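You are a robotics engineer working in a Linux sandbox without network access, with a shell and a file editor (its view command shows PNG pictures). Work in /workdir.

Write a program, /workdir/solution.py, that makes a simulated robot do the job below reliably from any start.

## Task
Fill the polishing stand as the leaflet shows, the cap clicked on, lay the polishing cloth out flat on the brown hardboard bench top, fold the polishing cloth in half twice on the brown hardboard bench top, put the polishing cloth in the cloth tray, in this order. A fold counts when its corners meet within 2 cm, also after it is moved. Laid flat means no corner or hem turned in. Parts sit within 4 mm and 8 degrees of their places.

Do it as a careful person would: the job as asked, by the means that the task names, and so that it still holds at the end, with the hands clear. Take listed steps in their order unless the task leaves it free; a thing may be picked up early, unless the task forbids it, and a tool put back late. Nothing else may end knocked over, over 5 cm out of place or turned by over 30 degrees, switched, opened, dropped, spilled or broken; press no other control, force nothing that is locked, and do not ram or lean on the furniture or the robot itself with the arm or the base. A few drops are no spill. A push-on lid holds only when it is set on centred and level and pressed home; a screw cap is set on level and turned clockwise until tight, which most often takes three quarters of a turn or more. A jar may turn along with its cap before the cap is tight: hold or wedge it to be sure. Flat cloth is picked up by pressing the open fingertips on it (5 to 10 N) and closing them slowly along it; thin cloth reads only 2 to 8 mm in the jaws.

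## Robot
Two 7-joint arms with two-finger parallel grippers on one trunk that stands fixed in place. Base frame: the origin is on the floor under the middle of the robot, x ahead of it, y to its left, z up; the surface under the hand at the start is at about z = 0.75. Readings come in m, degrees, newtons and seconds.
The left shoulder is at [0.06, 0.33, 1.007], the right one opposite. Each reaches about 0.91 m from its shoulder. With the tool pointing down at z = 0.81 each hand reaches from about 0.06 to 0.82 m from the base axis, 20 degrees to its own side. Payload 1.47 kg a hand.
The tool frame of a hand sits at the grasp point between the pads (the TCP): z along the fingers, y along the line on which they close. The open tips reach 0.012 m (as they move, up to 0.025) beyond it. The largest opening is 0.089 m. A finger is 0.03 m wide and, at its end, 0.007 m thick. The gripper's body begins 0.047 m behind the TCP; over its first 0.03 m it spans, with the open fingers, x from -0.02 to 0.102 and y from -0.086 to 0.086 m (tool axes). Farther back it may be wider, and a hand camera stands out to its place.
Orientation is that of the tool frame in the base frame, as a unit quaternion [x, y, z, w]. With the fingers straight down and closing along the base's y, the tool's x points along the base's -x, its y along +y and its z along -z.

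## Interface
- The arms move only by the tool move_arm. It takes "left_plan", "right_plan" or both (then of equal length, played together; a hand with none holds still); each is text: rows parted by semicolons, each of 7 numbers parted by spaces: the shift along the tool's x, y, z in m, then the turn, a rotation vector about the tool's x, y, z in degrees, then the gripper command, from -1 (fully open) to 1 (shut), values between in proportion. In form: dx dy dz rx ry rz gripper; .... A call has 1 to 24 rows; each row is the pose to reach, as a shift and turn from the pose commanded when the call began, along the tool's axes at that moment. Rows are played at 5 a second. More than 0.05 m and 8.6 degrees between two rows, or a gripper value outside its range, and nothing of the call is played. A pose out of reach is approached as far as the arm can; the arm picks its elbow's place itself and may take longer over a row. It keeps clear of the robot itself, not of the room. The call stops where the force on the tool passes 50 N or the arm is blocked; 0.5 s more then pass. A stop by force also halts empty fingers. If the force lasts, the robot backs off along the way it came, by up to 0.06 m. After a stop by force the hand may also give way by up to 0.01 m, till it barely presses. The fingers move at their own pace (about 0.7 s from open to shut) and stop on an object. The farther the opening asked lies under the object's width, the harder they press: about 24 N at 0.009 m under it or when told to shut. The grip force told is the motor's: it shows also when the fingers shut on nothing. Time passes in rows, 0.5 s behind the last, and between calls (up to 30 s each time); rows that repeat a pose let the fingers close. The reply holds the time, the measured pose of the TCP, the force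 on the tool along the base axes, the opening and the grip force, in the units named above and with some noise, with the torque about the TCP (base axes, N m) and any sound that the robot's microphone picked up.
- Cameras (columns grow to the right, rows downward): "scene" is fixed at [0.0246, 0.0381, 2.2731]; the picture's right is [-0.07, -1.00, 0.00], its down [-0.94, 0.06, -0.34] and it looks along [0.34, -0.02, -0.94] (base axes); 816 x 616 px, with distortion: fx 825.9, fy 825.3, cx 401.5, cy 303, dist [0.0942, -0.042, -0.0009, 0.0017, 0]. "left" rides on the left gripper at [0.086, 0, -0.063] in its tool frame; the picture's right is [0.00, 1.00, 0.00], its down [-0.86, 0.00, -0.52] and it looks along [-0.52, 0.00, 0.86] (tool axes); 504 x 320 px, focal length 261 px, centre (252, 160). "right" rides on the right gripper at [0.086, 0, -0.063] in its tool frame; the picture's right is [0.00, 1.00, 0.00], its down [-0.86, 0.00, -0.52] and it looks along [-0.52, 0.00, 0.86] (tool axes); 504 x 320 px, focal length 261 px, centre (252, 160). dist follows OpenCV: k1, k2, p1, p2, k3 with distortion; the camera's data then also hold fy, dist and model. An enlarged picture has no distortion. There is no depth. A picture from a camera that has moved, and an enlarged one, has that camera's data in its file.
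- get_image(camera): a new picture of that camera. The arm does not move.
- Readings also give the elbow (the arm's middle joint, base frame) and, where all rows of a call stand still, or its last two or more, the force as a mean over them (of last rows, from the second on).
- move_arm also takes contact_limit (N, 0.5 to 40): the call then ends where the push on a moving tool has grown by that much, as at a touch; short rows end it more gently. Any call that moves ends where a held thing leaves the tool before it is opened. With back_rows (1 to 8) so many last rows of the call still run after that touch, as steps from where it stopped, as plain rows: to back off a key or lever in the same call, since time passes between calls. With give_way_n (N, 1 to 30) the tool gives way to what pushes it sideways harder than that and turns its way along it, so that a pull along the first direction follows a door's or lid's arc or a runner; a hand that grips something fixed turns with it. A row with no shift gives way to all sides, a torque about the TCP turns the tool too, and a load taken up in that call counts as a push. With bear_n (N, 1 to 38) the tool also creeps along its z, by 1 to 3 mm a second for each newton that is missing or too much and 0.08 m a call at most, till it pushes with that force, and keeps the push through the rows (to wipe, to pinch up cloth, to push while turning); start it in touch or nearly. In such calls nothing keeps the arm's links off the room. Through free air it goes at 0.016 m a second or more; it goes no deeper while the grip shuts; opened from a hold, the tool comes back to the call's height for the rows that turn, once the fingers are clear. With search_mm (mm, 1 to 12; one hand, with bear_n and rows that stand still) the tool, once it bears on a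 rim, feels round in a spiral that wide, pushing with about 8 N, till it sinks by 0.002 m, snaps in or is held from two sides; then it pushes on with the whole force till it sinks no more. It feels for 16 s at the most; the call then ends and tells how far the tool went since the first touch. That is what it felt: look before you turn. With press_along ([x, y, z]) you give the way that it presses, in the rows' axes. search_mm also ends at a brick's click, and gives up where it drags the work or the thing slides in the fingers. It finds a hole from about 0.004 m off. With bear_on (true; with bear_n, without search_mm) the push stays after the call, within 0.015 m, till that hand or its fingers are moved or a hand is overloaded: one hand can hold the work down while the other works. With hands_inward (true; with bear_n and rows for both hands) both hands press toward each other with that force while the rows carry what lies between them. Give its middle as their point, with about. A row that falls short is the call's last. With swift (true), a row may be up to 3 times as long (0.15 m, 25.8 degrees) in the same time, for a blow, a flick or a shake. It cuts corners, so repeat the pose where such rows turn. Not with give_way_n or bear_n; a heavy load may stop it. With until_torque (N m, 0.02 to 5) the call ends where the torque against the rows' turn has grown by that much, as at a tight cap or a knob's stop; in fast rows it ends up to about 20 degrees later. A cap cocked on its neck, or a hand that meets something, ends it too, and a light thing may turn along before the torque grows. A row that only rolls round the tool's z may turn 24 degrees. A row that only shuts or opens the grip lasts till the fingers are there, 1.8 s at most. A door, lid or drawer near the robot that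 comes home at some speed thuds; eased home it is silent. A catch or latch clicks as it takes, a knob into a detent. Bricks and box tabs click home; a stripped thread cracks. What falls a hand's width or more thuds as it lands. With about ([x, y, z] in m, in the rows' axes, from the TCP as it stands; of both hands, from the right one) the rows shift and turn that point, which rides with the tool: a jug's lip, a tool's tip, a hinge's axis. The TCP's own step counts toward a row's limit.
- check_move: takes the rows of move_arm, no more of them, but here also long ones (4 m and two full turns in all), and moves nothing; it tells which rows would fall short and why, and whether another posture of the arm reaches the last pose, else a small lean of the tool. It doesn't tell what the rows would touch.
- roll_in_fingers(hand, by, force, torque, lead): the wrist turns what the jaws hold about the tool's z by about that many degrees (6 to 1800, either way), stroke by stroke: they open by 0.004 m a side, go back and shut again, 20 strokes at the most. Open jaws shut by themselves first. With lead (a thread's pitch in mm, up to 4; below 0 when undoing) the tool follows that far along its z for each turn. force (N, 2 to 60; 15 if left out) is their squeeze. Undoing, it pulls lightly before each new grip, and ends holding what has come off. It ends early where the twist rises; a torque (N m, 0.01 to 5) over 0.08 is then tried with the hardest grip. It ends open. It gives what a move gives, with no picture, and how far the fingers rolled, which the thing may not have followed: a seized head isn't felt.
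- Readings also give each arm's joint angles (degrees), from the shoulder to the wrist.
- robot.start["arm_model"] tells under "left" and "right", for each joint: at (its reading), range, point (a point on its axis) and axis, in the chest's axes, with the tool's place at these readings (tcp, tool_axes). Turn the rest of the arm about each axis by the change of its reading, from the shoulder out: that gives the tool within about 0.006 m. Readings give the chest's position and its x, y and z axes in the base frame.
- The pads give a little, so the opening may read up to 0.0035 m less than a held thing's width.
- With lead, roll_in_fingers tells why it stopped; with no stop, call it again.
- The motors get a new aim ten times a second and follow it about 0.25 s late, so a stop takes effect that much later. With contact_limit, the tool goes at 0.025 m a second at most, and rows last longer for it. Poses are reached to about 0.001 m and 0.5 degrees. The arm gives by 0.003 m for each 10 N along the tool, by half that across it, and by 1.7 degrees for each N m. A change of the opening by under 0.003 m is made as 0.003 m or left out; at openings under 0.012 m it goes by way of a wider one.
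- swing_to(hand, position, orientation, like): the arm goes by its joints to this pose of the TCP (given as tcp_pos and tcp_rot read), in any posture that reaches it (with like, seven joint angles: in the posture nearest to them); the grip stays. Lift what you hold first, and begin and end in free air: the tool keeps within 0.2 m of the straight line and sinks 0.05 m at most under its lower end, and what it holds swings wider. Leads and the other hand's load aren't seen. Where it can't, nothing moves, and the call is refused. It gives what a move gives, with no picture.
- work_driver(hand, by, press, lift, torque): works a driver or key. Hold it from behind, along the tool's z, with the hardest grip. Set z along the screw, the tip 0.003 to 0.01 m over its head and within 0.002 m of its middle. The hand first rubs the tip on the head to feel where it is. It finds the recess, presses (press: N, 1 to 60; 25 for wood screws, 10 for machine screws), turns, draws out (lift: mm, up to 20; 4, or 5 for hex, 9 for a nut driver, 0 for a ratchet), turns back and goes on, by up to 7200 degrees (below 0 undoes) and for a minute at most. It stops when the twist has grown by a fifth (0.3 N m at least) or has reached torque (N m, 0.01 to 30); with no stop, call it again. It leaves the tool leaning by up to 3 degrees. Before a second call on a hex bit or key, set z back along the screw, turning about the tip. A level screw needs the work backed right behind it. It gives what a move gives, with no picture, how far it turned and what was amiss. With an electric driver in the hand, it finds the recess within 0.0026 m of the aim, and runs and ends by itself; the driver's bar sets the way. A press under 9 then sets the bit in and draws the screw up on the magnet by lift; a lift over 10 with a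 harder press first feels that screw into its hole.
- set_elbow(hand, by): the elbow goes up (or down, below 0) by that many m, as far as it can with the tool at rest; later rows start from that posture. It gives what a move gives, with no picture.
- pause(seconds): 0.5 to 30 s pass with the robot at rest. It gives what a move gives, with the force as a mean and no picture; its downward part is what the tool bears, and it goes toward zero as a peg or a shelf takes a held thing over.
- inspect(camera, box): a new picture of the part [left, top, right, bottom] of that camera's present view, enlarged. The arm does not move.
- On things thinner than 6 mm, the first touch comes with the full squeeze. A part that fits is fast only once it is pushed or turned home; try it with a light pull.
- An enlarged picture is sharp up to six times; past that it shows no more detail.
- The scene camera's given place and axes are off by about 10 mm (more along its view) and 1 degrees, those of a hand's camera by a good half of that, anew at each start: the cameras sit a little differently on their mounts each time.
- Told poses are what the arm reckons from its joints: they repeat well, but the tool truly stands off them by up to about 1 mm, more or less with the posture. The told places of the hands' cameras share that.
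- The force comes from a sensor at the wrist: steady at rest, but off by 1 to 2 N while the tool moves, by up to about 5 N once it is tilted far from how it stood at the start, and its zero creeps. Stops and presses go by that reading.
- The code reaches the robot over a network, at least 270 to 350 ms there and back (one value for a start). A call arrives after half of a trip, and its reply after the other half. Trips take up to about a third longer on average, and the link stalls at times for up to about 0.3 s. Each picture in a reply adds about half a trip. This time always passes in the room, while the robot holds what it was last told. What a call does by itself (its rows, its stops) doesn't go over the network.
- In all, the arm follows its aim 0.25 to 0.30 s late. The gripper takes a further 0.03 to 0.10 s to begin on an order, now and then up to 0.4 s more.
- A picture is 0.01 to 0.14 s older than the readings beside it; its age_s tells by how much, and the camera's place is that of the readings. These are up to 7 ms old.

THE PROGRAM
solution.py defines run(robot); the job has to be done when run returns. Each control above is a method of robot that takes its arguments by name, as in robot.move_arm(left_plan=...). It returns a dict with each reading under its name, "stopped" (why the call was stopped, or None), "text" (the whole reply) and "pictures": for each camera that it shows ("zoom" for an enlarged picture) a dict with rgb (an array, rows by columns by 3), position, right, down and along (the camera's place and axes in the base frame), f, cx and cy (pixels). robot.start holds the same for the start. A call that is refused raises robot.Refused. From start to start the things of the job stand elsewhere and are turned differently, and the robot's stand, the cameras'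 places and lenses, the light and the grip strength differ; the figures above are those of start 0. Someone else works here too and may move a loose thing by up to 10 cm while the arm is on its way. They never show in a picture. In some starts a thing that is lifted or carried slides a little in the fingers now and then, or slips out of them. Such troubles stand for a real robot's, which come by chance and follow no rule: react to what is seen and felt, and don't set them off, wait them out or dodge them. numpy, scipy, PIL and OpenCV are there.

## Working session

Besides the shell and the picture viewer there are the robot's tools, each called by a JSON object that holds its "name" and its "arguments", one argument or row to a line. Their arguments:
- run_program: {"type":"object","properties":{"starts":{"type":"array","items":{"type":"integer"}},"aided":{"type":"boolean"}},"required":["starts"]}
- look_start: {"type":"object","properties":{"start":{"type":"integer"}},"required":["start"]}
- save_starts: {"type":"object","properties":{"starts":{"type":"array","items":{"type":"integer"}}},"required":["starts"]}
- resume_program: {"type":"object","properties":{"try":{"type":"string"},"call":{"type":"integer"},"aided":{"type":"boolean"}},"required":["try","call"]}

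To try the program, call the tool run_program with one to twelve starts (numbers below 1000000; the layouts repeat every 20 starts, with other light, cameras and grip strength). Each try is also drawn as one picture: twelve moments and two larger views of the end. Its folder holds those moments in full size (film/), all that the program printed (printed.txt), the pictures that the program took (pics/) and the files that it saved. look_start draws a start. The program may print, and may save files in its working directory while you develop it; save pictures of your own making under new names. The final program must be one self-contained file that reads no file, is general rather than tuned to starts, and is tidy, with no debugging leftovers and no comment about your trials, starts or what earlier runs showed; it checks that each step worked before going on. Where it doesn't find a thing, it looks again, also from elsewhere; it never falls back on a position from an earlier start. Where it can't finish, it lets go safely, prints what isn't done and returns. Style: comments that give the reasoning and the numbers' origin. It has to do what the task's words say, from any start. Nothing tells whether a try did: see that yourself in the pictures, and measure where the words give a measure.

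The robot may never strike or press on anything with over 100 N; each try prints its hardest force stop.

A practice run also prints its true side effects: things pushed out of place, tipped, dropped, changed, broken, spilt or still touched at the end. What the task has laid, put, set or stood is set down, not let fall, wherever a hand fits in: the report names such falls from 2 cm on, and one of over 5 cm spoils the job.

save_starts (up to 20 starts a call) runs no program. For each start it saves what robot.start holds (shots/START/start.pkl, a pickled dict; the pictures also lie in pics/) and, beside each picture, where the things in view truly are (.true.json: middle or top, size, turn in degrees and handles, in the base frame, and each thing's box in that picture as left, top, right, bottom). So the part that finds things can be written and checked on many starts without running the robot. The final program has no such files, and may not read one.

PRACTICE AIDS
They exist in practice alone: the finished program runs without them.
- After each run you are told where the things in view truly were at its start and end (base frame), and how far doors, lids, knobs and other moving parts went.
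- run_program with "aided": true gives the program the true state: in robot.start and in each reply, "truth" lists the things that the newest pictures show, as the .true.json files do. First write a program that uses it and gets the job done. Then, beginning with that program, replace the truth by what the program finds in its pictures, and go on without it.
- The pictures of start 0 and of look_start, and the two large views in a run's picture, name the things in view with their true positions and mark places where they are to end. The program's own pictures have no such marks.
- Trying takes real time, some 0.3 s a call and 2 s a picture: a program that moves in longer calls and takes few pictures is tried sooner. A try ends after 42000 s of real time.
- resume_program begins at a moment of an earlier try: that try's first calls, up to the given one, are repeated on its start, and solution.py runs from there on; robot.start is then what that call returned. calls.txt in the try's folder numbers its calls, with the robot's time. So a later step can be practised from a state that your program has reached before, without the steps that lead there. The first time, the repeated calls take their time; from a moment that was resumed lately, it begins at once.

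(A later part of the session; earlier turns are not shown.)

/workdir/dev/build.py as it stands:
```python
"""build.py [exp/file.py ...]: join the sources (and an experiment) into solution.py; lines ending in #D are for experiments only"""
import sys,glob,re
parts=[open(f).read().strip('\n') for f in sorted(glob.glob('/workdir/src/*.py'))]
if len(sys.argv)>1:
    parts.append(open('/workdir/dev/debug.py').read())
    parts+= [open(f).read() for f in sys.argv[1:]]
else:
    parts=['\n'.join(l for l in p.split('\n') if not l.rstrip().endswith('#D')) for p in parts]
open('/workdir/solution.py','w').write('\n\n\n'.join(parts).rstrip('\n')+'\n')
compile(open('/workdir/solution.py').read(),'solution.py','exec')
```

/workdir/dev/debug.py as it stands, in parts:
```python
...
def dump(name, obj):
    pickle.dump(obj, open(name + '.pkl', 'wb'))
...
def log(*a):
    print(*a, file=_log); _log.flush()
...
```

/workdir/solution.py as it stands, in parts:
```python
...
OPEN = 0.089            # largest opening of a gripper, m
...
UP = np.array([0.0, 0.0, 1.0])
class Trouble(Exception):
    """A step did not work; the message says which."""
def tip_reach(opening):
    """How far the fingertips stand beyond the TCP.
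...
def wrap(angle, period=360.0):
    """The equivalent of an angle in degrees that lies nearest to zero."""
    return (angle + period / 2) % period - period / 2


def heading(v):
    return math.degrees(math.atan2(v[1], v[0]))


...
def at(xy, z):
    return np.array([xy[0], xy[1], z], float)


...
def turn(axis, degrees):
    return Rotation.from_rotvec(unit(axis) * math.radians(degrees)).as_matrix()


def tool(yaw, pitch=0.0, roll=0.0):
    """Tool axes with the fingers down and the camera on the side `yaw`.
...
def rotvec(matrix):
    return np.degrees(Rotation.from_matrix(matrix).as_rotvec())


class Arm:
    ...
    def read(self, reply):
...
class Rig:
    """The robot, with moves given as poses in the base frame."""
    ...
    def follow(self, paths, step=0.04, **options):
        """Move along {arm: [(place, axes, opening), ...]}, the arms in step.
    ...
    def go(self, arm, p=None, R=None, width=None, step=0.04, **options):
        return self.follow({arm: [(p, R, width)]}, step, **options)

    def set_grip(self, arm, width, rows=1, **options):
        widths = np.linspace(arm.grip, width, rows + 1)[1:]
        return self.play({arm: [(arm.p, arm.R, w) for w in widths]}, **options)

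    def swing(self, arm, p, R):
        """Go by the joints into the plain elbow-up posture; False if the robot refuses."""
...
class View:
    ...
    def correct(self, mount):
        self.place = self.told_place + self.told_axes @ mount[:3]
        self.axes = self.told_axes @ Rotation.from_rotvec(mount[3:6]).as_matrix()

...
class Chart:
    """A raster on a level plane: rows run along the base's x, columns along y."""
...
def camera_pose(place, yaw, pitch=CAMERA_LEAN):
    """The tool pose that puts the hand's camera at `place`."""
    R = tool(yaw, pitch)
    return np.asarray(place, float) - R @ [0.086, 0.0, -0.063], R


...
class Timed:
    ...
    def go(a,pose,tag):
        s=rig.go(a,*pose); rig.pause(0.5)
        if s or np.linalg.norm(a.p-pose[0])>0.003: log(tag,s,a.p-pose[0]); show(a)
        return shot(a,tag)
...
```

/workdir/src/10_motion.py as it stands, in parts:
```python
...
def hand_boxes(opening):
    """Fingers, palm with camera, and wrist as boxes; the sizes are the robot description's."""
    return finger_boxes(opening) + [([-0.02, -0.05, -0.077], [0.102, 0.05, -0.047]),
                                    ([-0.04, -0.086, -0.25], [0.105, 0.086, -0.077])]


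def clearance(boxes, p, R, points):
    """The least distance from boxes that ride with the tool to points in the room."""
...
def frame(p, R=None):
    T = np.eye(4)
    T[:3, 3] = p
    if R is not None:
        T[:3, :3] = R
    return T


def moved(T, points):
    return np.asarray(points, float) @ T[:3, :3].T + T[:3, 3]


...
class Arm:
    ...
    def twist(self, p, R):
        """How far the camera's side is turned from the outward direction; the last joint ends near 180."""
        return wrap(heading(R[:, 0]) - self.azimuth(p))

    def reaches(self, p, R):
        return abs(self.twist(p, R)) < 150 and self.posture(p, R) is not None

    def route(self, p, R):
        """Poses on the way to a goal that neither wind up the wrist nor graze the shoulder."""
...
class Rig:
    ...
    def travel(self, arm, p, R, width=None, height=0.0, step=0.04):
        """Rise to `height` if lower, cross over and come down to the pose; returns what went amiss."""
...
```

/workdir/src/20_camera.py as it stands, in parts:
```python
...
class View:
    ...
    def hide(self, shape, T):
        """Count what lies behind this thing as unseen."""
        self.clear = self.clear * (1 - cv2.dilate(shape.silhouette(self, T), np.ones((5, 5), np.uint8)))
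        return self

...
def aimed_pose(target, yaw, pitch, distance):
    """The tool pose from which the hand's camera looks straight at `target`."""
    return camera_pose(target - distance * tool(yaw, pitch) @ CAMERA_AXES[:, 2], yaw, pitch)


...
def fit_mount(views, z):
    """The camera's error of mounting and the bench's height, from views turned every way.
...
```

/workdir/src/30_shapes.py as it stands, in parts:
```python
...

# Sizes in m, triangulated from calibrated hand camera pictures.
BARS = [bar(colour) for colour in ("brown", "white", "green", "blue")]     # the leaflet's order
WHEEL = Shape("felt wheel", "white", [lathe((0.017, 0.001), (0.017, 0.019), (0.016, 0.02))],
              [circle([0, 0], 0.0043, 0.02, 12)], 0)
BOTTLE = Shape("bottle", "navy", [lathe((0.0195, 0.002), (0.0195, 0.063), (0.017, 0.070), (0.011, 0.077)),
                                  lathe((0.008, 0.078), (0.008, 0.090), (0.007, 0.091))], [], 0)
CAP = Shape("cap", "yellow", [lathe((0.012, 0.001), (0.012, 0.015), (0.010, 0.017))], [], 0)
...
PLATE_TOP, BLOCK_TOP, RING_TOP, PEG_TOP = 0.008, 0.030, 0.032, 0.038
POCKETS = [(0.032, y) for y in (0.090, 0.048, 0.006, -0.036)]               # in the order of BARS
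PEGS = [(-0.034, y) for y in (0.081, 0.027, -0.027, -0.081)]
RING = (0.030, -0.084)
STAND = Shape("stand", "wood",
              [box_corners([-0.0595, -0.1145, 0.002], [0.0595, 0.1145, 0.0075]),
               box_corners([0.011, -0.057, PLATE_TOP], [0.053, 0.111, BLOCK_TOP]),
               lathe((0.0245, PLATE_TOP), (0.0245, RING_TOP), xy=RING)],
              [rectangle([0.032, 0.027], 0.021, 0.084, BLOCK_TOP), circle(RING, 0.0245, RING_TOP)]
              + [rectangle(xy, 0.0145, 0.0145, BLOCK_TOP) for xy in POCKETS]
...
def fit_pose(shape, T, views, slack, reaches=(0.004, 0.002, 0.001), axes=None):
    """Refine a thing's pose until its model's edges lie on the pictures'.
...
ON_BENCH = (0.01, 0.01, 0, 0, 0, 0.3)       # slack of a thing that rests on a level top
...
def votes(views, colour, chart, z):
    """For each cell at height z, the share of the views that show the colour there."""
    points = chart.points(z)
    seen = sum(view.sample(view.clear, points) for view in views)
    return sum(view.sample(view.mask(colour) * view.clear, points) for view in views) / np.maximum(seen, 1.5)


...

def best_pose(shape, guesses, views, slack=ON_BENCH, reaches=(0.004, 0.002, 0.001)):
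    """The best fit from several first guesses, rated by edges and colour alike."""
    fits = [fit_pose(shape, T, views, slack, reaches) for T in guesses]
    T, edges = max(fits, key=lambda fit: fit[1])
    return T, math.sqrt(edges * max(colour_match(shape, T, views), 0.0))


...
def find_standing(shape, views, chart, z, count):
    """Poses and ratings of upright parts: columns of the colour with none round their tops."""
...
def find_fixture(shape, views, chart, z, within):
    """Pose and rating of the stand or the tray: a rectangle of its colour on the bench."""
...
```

```bash
cd /workdir && cat > src/40_kit.py <<'EOF'
# ----------------------------------------------------------------------------
# Filling the stand
# ----------------------------------------------------------------------------

BENCH_HEIGHT = 0.75     # "about", says the description; calibration refines it
# Camera x, y, yaw and pitch for looking over the left arm's side of the bench. The
# yaws are spread widely, which is what shows up an error in the camera's mounting.
SURVEY = [(0.42, 0.10, -60, 25), (0.50, 0.20, -95, 10), (0.56, 0.20, -15, 38), (0.45, 0.38, 0, 15),
          (0.54, 0.58, 25, 38), (0.50, 0.62, 95, 10), (0.36, 0.70, 65, 25)]
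SURVEY_HEIGHT = 0.42    # keeps the whole hand above the leaflet, which is 0.265 m tall
# Height of the fingertips over a part's foot: low on the part, yet clear of the
# pocket's or the ring's rim when it is set down.
GRIP_HEIGHT = {**{shape: 0.030 for shape in BARS}, WHEEL: 0.004, BOTTLE: 0.033, CAP: 0.004}
CAP_SEAT = 0.077        # the cap's foot over the bottle's when it is home
HOVER = 0.125           # fingertips over the bench when looking at a part: above the bottle


class Thing:
    def __init__(self, shape, T):
        self.shape, self.T = shape, T

    @property
    def middle(self):
        return moved(self.T, [0, 0, self.shape.height / 2])

    @property
    def cloud(self):
        return moved(self.T, self.shape.cloud)


class Kit:
    """The stand and its parts as last seen, and the work on them."""

    def __init__(self, rig):
        self.rig, self.arm = rig, rig.left
        self.z = BENCH_HEIGHT
        self.chart = Chart([0.15, -0.15], [0.90, 0.95], 0.002)
        self.stand = None
        self.loose, self.placed = [], []
        self.cloth = np.zeros((0, 3))
        self.wanted = [(shape, xy) for shape, xy in zip(BARS, POCKETS)]
        self.wanted += [(WHEEL, xy) for xy in PEGS] + [(BOTTLE, RING), (CAP, RING)]

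    # Looking

    def view_from(self, poses):
        views = []
        for p, R in poses:
            self.rig.travel(self.arm, p, R, OPEN, self.z + 0.16)
            views.append(self.rig.look(self.arm))
        return views

    def overview(self, turned=0):
        return self.view_from([camera_pose([x, y, self.z + SURVEY_HEIGHT], yaw + turned, pitch)
                               for x, y, yaw, pitch in SURVEY])

    def calibrate(self, views):
        mount, z, agreed = fit_mount(views, BENCH_HEIGHT)
        log("calibrate", mount, z, agreed)  #D
        if agreed >= 30:
            self.arm.mount, self.z = mount, z
        for view in views:
            view.correct(self.arm.mount)

    def find_stand(self, views):
        T, rating = find_fixture(STAND, views, self.chart, self.z, 1.0)
        log("stand", T[:3, 3], heading(T[:, 0]), rating)  #D
        if rating < 0.3:
            raise Trouble("the stand was not found")
        return T

    def begin(self):
        """Calibrate the camera, measure the stand closely and find the parts."""
        self.rig.swing(self.arm, *camera_pose([*SURVEY[0][:2], self.z + SURVEY_HEIGHT], *SURVEY[0][2:]))
        views = self.overview()
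        self.calibrate(views)
        middle = self.find_stand(views)[:3, 3] + [-0.01, 0, 0.02]
        close = self.view_from([aimed_pose(middle, *how) for how in ((90, 0, 0.24), (0, 35, 0.22), (-90, 0, 0.24))])
        self.calibrate(views + close)
        self.stand = Thing(STAND, self.find_stand(views + close))
        self.find_parts(views + close)

    def find_parts(self, views):
        """List the parts that are still loose; where two explain one spot, the better fit wins."""
        shapes = [shape for shape, _ in self.wanted]
        found = [(rating, Thing(shape, T)) for shape in dict.fromkeys(shapes)
                 for T, rating in find_standing(shape, views, self.chart, self.z, shapes.count(shape) + 3)]
        self.loose = []
        for rating, thing in sorted(found, key=lambda entry: -entry[0]):
            on_stand = np.all(np.abs(moved(np.linalg.inv(self.stand.T), thing.middle)[:2]) < STAND.points[:, :2].max(0))
            overlaps = any(np.linalg.norm((thing.middle - other.middle)[:2])
                           < 0.4 * (thing.shape.width + other.shape.width) for other in self.loose)
            surplus = sum(other.shape is thing.shape for other in self.loose) >= shapes.count(thing.shape)
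            if rating > 0.2 and not (on_stand or overlaps or surplus):
                self.loose.append(thing)
                log("  found", thing.shape.name, thing.T[:2, 3], "%.2f" % rating)  #D
        # The cloth is an obstacle too: what looks yellow from every side, level by level.
        levels = []
        for height in np.arange(0.002, 0.08, 0.012):
            yellow = cv2.morphologyEx((votes(views, "yellow", self.chart, self.z + height) > 0.85).astype(np.uint8),
                                      cv2.MORPH_OPEN, np.ones((3, 3), np.uint8))
            levels.append(self.chart.points(self.z + height)[::2, ::2][yellow[::2, ::2] > 0])
        self.cloth = np.concatenate(levels)
        for thing in self.loose:
            self.cloth = self.cloth[np.linalg.norm((self.cloth - thing.middle)[:, :2], axis=1) > 0.016]

    def obstacles(self, *without):
        """Points on all that the hand must not touch."""
        # The leaflet stands at least 0.08 m behind the stand's middle and leans back 1 in 2.
        y, z = np.mgrid[-0.32:0.32:0.02, 0:0.27:0.01].reshape(2, -1)
        leaflet = self.stand.T[:3, 3] + np.c_[0.08 + z / 2, y, z]
        things = [thing.cloud for thing in [self.stand] + self.loose + self.placed if thing not in without]
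        return np.concatenate(things + [self.cloth, leaflet])

    def clear_view(self, thing, *others):
        """A new picture in which what stands before the thing counts as unseen."""
        view = self.rig.look(self.arm)
        return self.screened(view, thing, *others)

    def screened(self, view, thing, *others):
        view = copy.copy(view)
        for other in self.loose + self.placed + list(others):
            nearer = np.linalg.norm((other.middle - view.place)[:2]) < np.linalg.norm((thing.middle - view.place)[:2])
            if other is not thing and (nearer or thing is self.stand or other in others):
                view.hide(other.shape, other.T)
        return view

    def refit(self, thing, views, slack=ON_BENCH):
        """Fit the thing anew near where it was; returns how sure that is."""
        shape, T = thing.shape, thing.T
        guesses = [T @ frame([dx, dy, 0], turn(UP, yaw)) for dx, dy in ((0, 0), (0.004, 0), (-0.004, 0),
                                                                          (0, 0.004), (0, -0.004))
                   for yaw in ((0, -20, 20) if shape.symmetry and not (dx or dy) else (0,))]
        T, rating = best_pose(shape, guesses, views, slack)
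        log("  refit", shape.name, "%.2f" % rating, T[:3, 3], (T[:3, 3] - thing.T[:3, 3]) * 1000)  #D
        if rating > 0.4:
            thing.T = T
        return rating

    # Picking up

    def grasp_pose(self, shape, T, yaw):
        """Where the tool holds an upright part."""
        return T[:3, 3] + UP * (GRIP_HEIGHT[shape] + tip_reach(shape.width)), tool(yaw)

    def best_grasp(self, thing):
        """The way to take a part that leaves the hand the most room: place, axes and opening."""
        shape, points = thing.shape, self.obstacles(thing)
        points = points[np.linalg.norm((points - thing.middle)[:, :2], axis=1) < 0.2]
        options = []
        for yaw in heading(thing.T[:, 0]) + np.arange(0, 360, shape.symmetry or 15):
            p, R = self.grasp_pose(shape, thing.T, yaw)
            if self.arm.reaches(p, R) and self.arm.reaches(at(p, self.z + HOVER + 0.025), R):
                for play in (0.020, 0.012):
                    room = clearance(hand_boxes(shape.width + play), p, R, points)
                    merit = min(room, 0.012) + 0.15 * play - 2e-5 * abs(self.arm.twist(p, R))
                    options.append((merit, p, R, shape.width + play, room))
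        if not options:
            raise Trouble("the %s is out of reach" % shape.name)
        log("  room %.4f" % max(options, key=lambda option: option[0])[4])  #D
        return max(options, key=lambda option: option[0])[1:4]

    def hover(self, thing):
        """Look at a part from just above its grasp; False if it is not there."""
        views = []
        p, R, opening = self.best_grasp(thing)
        for aside in (0, 70, -70):
            axes = turn(UP, aside) @ R
            if aside and not self.arm.reaches(p, axes):
                continue
            self.rig.travel(self.arm, at(p, self.z + HOVER + 0.025), axes, opening, self.z + HOVER + 0.025)
            views.append(self.clear_view(thing))
            rating = self.refit(thing, views)
            if rating > 0.65 or rating < 0.1:
                break
        return rating > 0.4

    def pick(self, thing):
        """Take hold of a part; False if the fingers did not get it."""
        rig, arm, shape = self.rig, self.arm, thing.shape
        if not self.hover(thing):
            return False
        p, R, opening = self.best_grasp(thing)
        # Fingertips 12 mm over its top: a last look, as it may have been moved meanwhile.
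        above = at(p, max(self.z + shape.height + 0.012 + tip_reach(opening), p[2] + 0.02))
        rig.travel(arm, at(p, arm.p[2]), R, opening)
        stop = rig.go(arm, above, R, step=0.012)
        if not stop and self.refit(thing, [self.clear_view(thing)]) > 0.3:
            yaw = heading(R[:, 0])
            if shape.symmetry:
                yaw += wrap(heading(thing.T[:, 0]) - yaw, shape.symmetry)
            p, R = self.grasp_pose(shape, thing.T, yaw)
            stop = rig.follow({arm: [(at(p, arm.p[2]), R, None), (p, R, None)]}, 0.005, contact_limit=5)
            log("  down", stop, (arm.p - p) * 1000)  #D
            if arm.p[2] < p[2] + 0.003:
                rig.set_grip(arm, 0.0, 2)
                log("  held %.4f" % arm.width, arm.force)  #D
                if abs(arm.width + 0.001 - shape.width) < 0.004:
                    return True
                rig.set_grip(arm, opening)
        rig.go(arm, at(arm.p, self.z + HOVER + 0.025), step=0.02)
        return False

    # Setting down

    def seat(self, shape, xy):
        """The pose in which a part is to end."""
        if shape is CAP:
            return next(thing.T for thing in self.placed if thing.shape is BOTTLE) @ frame([0, 0, CAP_SEAT])
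        return self.stand.T @ frame(at(xy, PLATE_TOP))

    def best_release(self, shape, seat, hold):
        """The turn of the part in its seat that leaves the opened hand the most room."""
        points = self.obstacles(*[thing for thing in self.placed if shape is CAP and thing.shape is BOTTLE])
        points = points[(np.linalg.norm((points - seat[:3, 3])[:, :2], axis=1) < 0.2)
                        & (points[:, 2] > seat[2, 3] + 0.001)]
        options = []
        for yaw in np.arange(0, 360, shape.symmetry or 15):
            T = seat @ frame([0, 0, 0], turn(UP, yaw)) @ np.linalg.inv(hold)
            p, R = T[:3, 3], T[:3, :3]
            if self.arm.reaches(p, R):
                room = clearance(hand_boxes(shape.width + 0.009), p, R, points)
                options.append((min(room, 0.006) - 1e-5 * abs(self.arm.twist(p, R)), yaw, room))
        if not options:
            raise Trouble("the place for the %s is out of reach" % shape.name)
        log("  release", max(options))  #D
        return frame([0, 0, 0], turn(UP, max(options)[1]))

    def carry_height(self, thing, p, R):
        """The lowest level at which hand and part pass over everything: a short fall, should it slip."""
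        points = self.obstacles(thing)
        held = moved(np.linalg.inv(self.arm.pose), thing.cloud)
        boxes = hand_boxes(thing.shape.width) + [(held.min(axis=0), held.max(axis=0))]
        way = [(self.arm.p, self.arm.R)] + self.arm.route(p, R)
        way = [(a + s * (b - a), axes) for (a, _), (b, axes) in zip(way, way[1:]) for s in (0.25, 0.5, 0.75, 1)]
        for z in p[2] + np.arange(0, 0.08, 0.01):
            if all(clearance(boxes, at(place, z), axes, points) > 0.009 for place, axes in way):
                break
        return z

    def holds(self, shape):
        return abs(self.arm.width + 0.001 - shape.width) < 0.006

    def measure_hold(self, shape, hold, view):
        """Where the part sits in the fingers: it can slide in the pads' plane and swivel in it."""
        guesses = [view.tool @ frame([0, 0, slid]) @ hold for slid in (0, 0.004, 0.008)]
        T, rating = best_pose(shape, guesses, [view], (0.003, 0.0005, 0.004, 0, 0.1, 0), axes=view.tool[:3, :3])
        seen = np.linalg.inv(view.tool) @ T
        log("  hold %.2f" % rating, (seen[:3, 3] - hold[:3, 3]) * 1000, rotvec(seen[:3, :3] @ hold[:3, :3].T))  #D
        return seen if rating > 0.4 else hold

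    def put(self, thing, xy):
        """Carry the held part to its place and set it in; False if it was lost on the way."""
        rig, arm, shape = self.rig, self.arm, thing.shape
        # The pads centre the part between them and turn a bar square to themselves.
        hold = np.linalg.inv(arm.pose) @ thing.T
        hold[1, 3] = 0.0
        if shape.symmetry:
            hold[:3, :3] = turn(UP, -wrap(heading(hold[:, 0]), shape.symmetry)) @ hold[:3, :3]
        spin = self.best_release(shape, self.seat(shape, xy), hold)
        depth = {WHEEL: PEG_TOP - PLATE_TOP, BOTTLE: RING_TOP - PLATE_TOP,
                 CAP: BOTTLE.height - CAP_SEAT}.get(shape, BLOCK_TOP - PLATE_TOP)

        def pose(over):
            T = frame(UP * over) @ self.seat(shape, xy) @ spin @ np.linalg.inv(hold)
            return T[:3, 3], T[:3, :3]

        p, R = pose(depth + 0.014)
        stop = rig.travel(arm, p, R, height=self.carry_height(thing, p, R), step=0.025)
        log("  carried", stop, arm.width, arm.p)  #D
        self.loose.remove(thing)
        if not self.holds(shape):
            return False
        view = rig.look(arm)
        hold = self.measure_hold(shape, hold, view)
        thing.T = view.tool @ hold
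        base = self.placed[-1] if shape is CAP else self.stand
        T, rating = fit_pose(base.shape, base.T, [self.screened(view, base, thing)], (0.002, 0.002, 0, 0, 0, 0.005),
                             (0.003, 0.0015, 0.001))
        log("  base %.2f" % rating, (T[:3, 3] - base.T[:3, 3]) * 1000, heading(T[:, 0]))  #D
        if rating > 0.4:
            base.T = T
        rig.go(arm, *pose(depth + 0.006), step=0.01)
        stop = rig.go(arm, *pose(-0.004), step=0.003, contact_limit=5)
        over = arm.p[2] - pose(0)[0][2]
        log("  inserted", stop, "over %.4f" % over, arm.force, (arm.p - pose(0)[0]) * 1000)  #D
        if over > 0.006 and shape is not CAP:
            stop = rig.play({arm: [(arm.p, arm.R, arm.grip)] * 3}, bear_n=8, search_mm=4)
            log("  searched", stop, rig.reply["text"][-300:], (arm.p - pose(0)[0]) * 1000)  #D
        thing.T = self.seat(shape, xy) @ spin
        rig.set_grip(arm, shape.width + 0.009)
        rig.go(arm, at(arm.p, max(self.z + HOVER + 0.025, arm.p[2] + 0.03)), step=0.015)
        self.placed.append(thing)
        rating = self.refit(thing, [self.clear_view(thing)], (0.002, 0.002, 0.003, 0, 0, 0.1))
        return True

    def press_cap(self):
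        rig, arm, cap = self.rig, self.arm, self.placed[-1]
        rig.go(arm, None, None, 0.0)
        top = moved(cap.T, [0, 0, CAP.height]) + UP * tip_reach(0)
        rig.go(arm, top + UP * 0.012, step=0.01)
        stop = rig.go(arm, top - UP * 0.006, step=0.002, contact_limit=3)
        log("  cap touch", stop, arm.p[2] - tip_reach(0) - self.z, arm.force)  #D
        for force in (5, 15, 25, 37, 5):
            stop = rig.play({arm: [(arm.p, arm.R, 0.0)] * 8}, bear_n=force)
            log("  cap press", force, stop, arm.p[2] - tip_reach(0) - self.z, arm.force, {k: v for k, v in rig.reply.items() if "sound" in k}, rig.reply["text"][-200:])  #D
        rig.go(arm, arm.p + UP * 0.04, step=0.015)
        rig.set_grip(arm, 0.05)
        self.refit(cap, [self.clear_view(cap)], (0.002, 0.002, 0.003, 0, 0, 0.1))

    def fill(self):
        self.begin()
        while self.wanted:
            shape, xy = self.wanted[0]
            for attempt in range(4):
                log("==", shape.name, attempt, self.rig.reply["clock"])  #D
                near = [thing for thing in self.loose if thing.shape is shape]
                if near and self.pick(near[0]) and self.put(near[0], xy):
                    break
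                self.find_parts(self.overview(15 * (attempt % 3 - 1)))
            else:
                log("GAVE UP", shape.name)  #D
                if shape is BOTTLE or shape is CAP:
                    return
            self.wanted.pop(0)
        self.press_cap()
EOF
python3 - <<'EOF'
s=open('/workdir/src/30_shapes.py').read()
s=s.replace('''slack=ON_BENCH, reaches=(0.004, 0.002, 0.001)):
    """The best''','''slack=ON_BENCH, reaches=(0.004, 0.002, 0.001), axes=None):
    """The best''').replace("fit_pose(shape, T, views, slack, reaches) for T in guesses","fit_pose(shape, T, views, slack, reaches, axes) for T in guesses")
open('/workdir/src/30_shapes.py','w').write(s)
s=open('/workdir/dev/debug.py').read()
s+='''
REC=[]
def record(robot):
    """keep every picture with the truth beside it; log stops"""
    look, play = Rig.look, Rig.play
    class Tap:
        def __init__(s): s.start=robot.start; s.Refused=robot.Refused; s.n=0; s.last=None
        def __getattr__(s, name):
            f=getattr(robot,name)
            def g(**k):
                try: r=f(**k)
                except robot.Refused as e:
                    log('   REFUSED',name,e); raise
                s.n+=1; s.last=r
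                if r.get('stopped') and 'contact_limit' not in k: log('   STOP call',s.n,r['stopped'])
                if r.get('sound') or 'sound' in r.get('text','').lower(): log('   SOUND call',s.n,r.get('sound'),[l for l in r['text'].split('\\n') if 'ound' in l])
                return r
            return g
    tap=Tap()
    def look2(rig, arm):
        v=look(rig,arm); r=tap.last
        REC.append(dict(n=tap.n,arm=arm.name,pic=r['pictures'][arm.name],w=arm.width,truth=r.get('truth',[]),mount=arm.mount.copy(),bench=arm.bench))
        return v
    Rig.look=look2
    return tap
'''
open('/workdir/dev/debug.py','w').write(s)
EOF
cat > exp/a1.py <<'EOF'
def run(robot):
    import traceback
    robot=record(robot); rig=Rig(robot)
    try:
        rig.swing(rig.right,np.array([0.35,-0.35,1.10]),tool(0,0))
        kit=Kit(rig); kit.fill()
        rig.go(rig.left,rig.left.p+[-0.05,0,0.1])
    except Exception:
        log(traceback.format_exc())
    log('end',rig.reply['clock'],time.process_time())
    dump('rec',REC)
EOF
cat > dev/fake.py <<'EOF'
"""a kinematic stand-in for the robot that replays the nearest recorded picture: catches plain errors"""
import sys,pickle,os,numpy as np
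from scipy.spatial.transform import Rotation as Ro
d=sys.argv[1]; os.chdir('/tmp')
rec=pickle.load(open('/workdir/'+d+'/rec.pkl','rb'))
class Fake:
    class Refused(Exception): pass
    def __init__(s):
        s.start=pickle.load(open('/workdir/shots/%d/start.pkl'%(int(d.split('start')[1])%20),'rb')); s.s=dict(s.start); s.s.update(stopped=None,text=''); s.z={}
    def move_arm(s,**k):
        for a in('left','right'):
            if a+'_plan' in k:
                rows=np.array([[float(x) for x in r.split()] for r in k[a+'_plan'].split(';')]); prev=np.zeros(7)
                for r in rows:
                    assert np.linalg.norm(r[:3]-prev[:3])<=0.05 and np.degrees((Ro.from_rotvec(np.radians(r[3:6]))*Ro.from_rotvec(np.radians(prev[3:6])).inv()).magnitude())<=8.6 and abs(r[6])<=1,(r,prev); prev=r
                R=Ro.from_quat(s.s[a+'_tcp_rot']); s.s[a+'_tcp_pos']=s.s[a+'_tcp_pos']+R.apply(r[:3]); s.s[a+'_tcp_rot']=(R*Ro.from_rotvec(np.radians(r[3:6]))).as_quat()
                w=(1-r[6])/2*0.089; s.s[a+'_width']=w if w>0.001 else s.s[a+'_width']-0.02 if s.s[a+'_width']>0.041 else s.s[a+'_width']
        return dict(s.s)
    def swing_to(s,hand,position,orientation,like): s.s[hand+'_tcp_pos']=np.array(position); s.s[hand+'_tcp_rot']=orientation; return dict(s.s)
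    def pause(s,seconds): return dict(s.s)
    def get_image(s,camera):
        R=Ro.from_quat(s.s[camera+'_tcp_rot']); c=s.s[camera+'_tcp_pos']+R.apply([0.086,0,-0.063]); al=R.apply([-0.52,0,0.86])
        q=min([q for q in rec if q['arm']==camera],key=lambda q:np.linalg.norm(c+0.15*al-q['pic']['position']-0.15*np.array(q['pic']['along']))+0.5*np.linalg.norm(c-q['pic']['position']))
        return dict(pictures={camera:q['pic']},truth=q['truth'],clock=0,text='')
g={}; exec(compile(open('/workdir/solution.py').read(),'solution.py','exec'),g); g['run'](Fake()); print(open('log.txt').read()[-int(sys.argv[2]):])
EOF
python3 dev/build.py exp/a1.py && time python3 dev/fake.py runs/007_start0 3000
```

```text
3977 -2.1694]
== felt wheel 0 0.0
  room 0.0295
  refit felt wheel 0.97 [0.4245 0.281  0.7507] [-0.0572 -0.7475  0.    ]
  room 0.0277
  refit felt wheel 0.98 [0.4245 0.281  0.7507] [-0.0015 -0.004   0.    ]
  down None [-0.001  -0.0035 -0.0023]
  held 0.0340 [0. 0. 0.]
  release (0.005527202064901532, np.int64(90), np.float64(0.006227775386471009))
  carried None 0.03399986000000001 [0.5507 0.3179 0.8311]
  hold 0.00 [-3.6952 -0.027  -2.234 ] [ 0.     -2.1961 -0.    ]
  base 0.81 [0.0093 0.0181 0.    ] 0.09762364016727937
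  inserted None over -0.0040 [0. 0. 0.] [-0.0004 -0.006  -4.    ]
  refit felt wheel 0.00 [0.5498 0.3183 0.7586] [-0.9509  0.3895 -0.1009]
== felt wheel 0 0.0
  room 0.0257
  refit felt wheel 0.96 [0.4955 0.5767 0.7507] [0.0699 0.1872 0.    ]
  room 0.0200
  refit felt wheel 0.96 [0.4956 0.5767 0.7507] [ 0.0291 -0.0245  0.    ]
  down None [ 0.0003 -0.0027 -0.0023]
  held 0.0340 [0. 0. 0.]
  release (np.float64(0.004506744573809957), np.int64(345), np.float64(0.005398029794873728))
  carried None 0.03399986000000001 [0.5508 0.2639 0.8311]
  hold 0.16 [2.9311 0.4023 3.6513] [0.     4.5975 0.    ]
  base 0.85 [0.7167 0.2875 0.    ] -0.0024665691936312786
  inserted None over -0.0040 [0. 0. 0.] [-0.0021 -0.0012 -4.    ]
  refit felt wheel 0.04 [0.5473 0.2661 0.7592] [-4.1087  1.8505  0.4778]
== bottle 0 0.0
  room 0.0650
  refit bottle 0.74 [0.3936 0.4026 0.7507] [-0.0449 -0.2759  0.    ]
  room 0.0647
  refit bottle 0.75 [0.3936 0.4027 0.7507] [-0.0192  0.0169  0.    ]
  down None [-0.0046 -0.0015  0.0043]
  held 0.0390 [0. 0. 0.]
  release (0.005299962074261274, np.int64(270), np.float64(0.010077732202506615))
  carried None 0.03899987999999999 [0.6154 0.2613 0.8537]
  hold 0.00 [ 6.1056 -0.0265 -2.8488] [-0.     -0.0587  0.    ]
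  base 0.86 [ 0.0309 -0.0238  0.    ] 0.004212470979926554
  inserted None over -0.0040 [0. 0. 0.] [ 0.0025 -0.0013 -4.    ]
  refit bottle 0.00 [0.6138 0.2575 0.7533] [-1.5834 -3.7637 -5.4531]
== cap 0 0.0
  room 0.0300
  refit cap 1.00 [0.3228 0.3311 0.7507] [ 0.5718 -0.1504  0.    ]
  room 0.0300
  refit cap 1.00 [0.3228 0.3311 0.7507] [ 0.0146 -0.0275  0.    ]
  down None [ 0.0023 -0.0045  0.0046]
  held 0.0240 [0. 0. 0.]
  release (0.005958406532299636, np.int64(75), np.float64(0.023336206075489342))
  carried None 0.023999819999999995 [0.6154 0.2613 0.8927]
  hold 0.00 [1.5984 0.3385 5.1083] [ 0.   -2.89 -0.  ]
  base 0.46 [-0.0935 -0.4676  0.    ] -90.01107932641122
  inserted None over -0.0040 [0. 0. 0.] [ 0.0028  0.0039 -4.    ]
  refit cap 0.00 [0.6091 0.2594 0.8323] [-6.1725 -1.3694 -3.4659]
  cap touch None 0.09600415450279043 [0. 0. 0.]
  cap press 5 None 0.09600415450279043 [0. 0. 0.] {} 
  cap press 15 None 0.09600415450279043 [0. 0. 0.] {} 
  cap press 25 None 0.09600415450279043 [0. 0. 0.] {} 
  cap press 37 None 0.09600415450279043 [0. 0. 0.] {} 
  cap press 5 None 0.09600415450279043 [0. 0. 0.] {} 
  refit cap 0.00 [0.6091 0.2594 0.8323] [-6.1725 -1.3694 -3.4659]
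end 0.0 17.403036388

real	0m16.839s
user	0m16.912s
sys	0m0.615s
```

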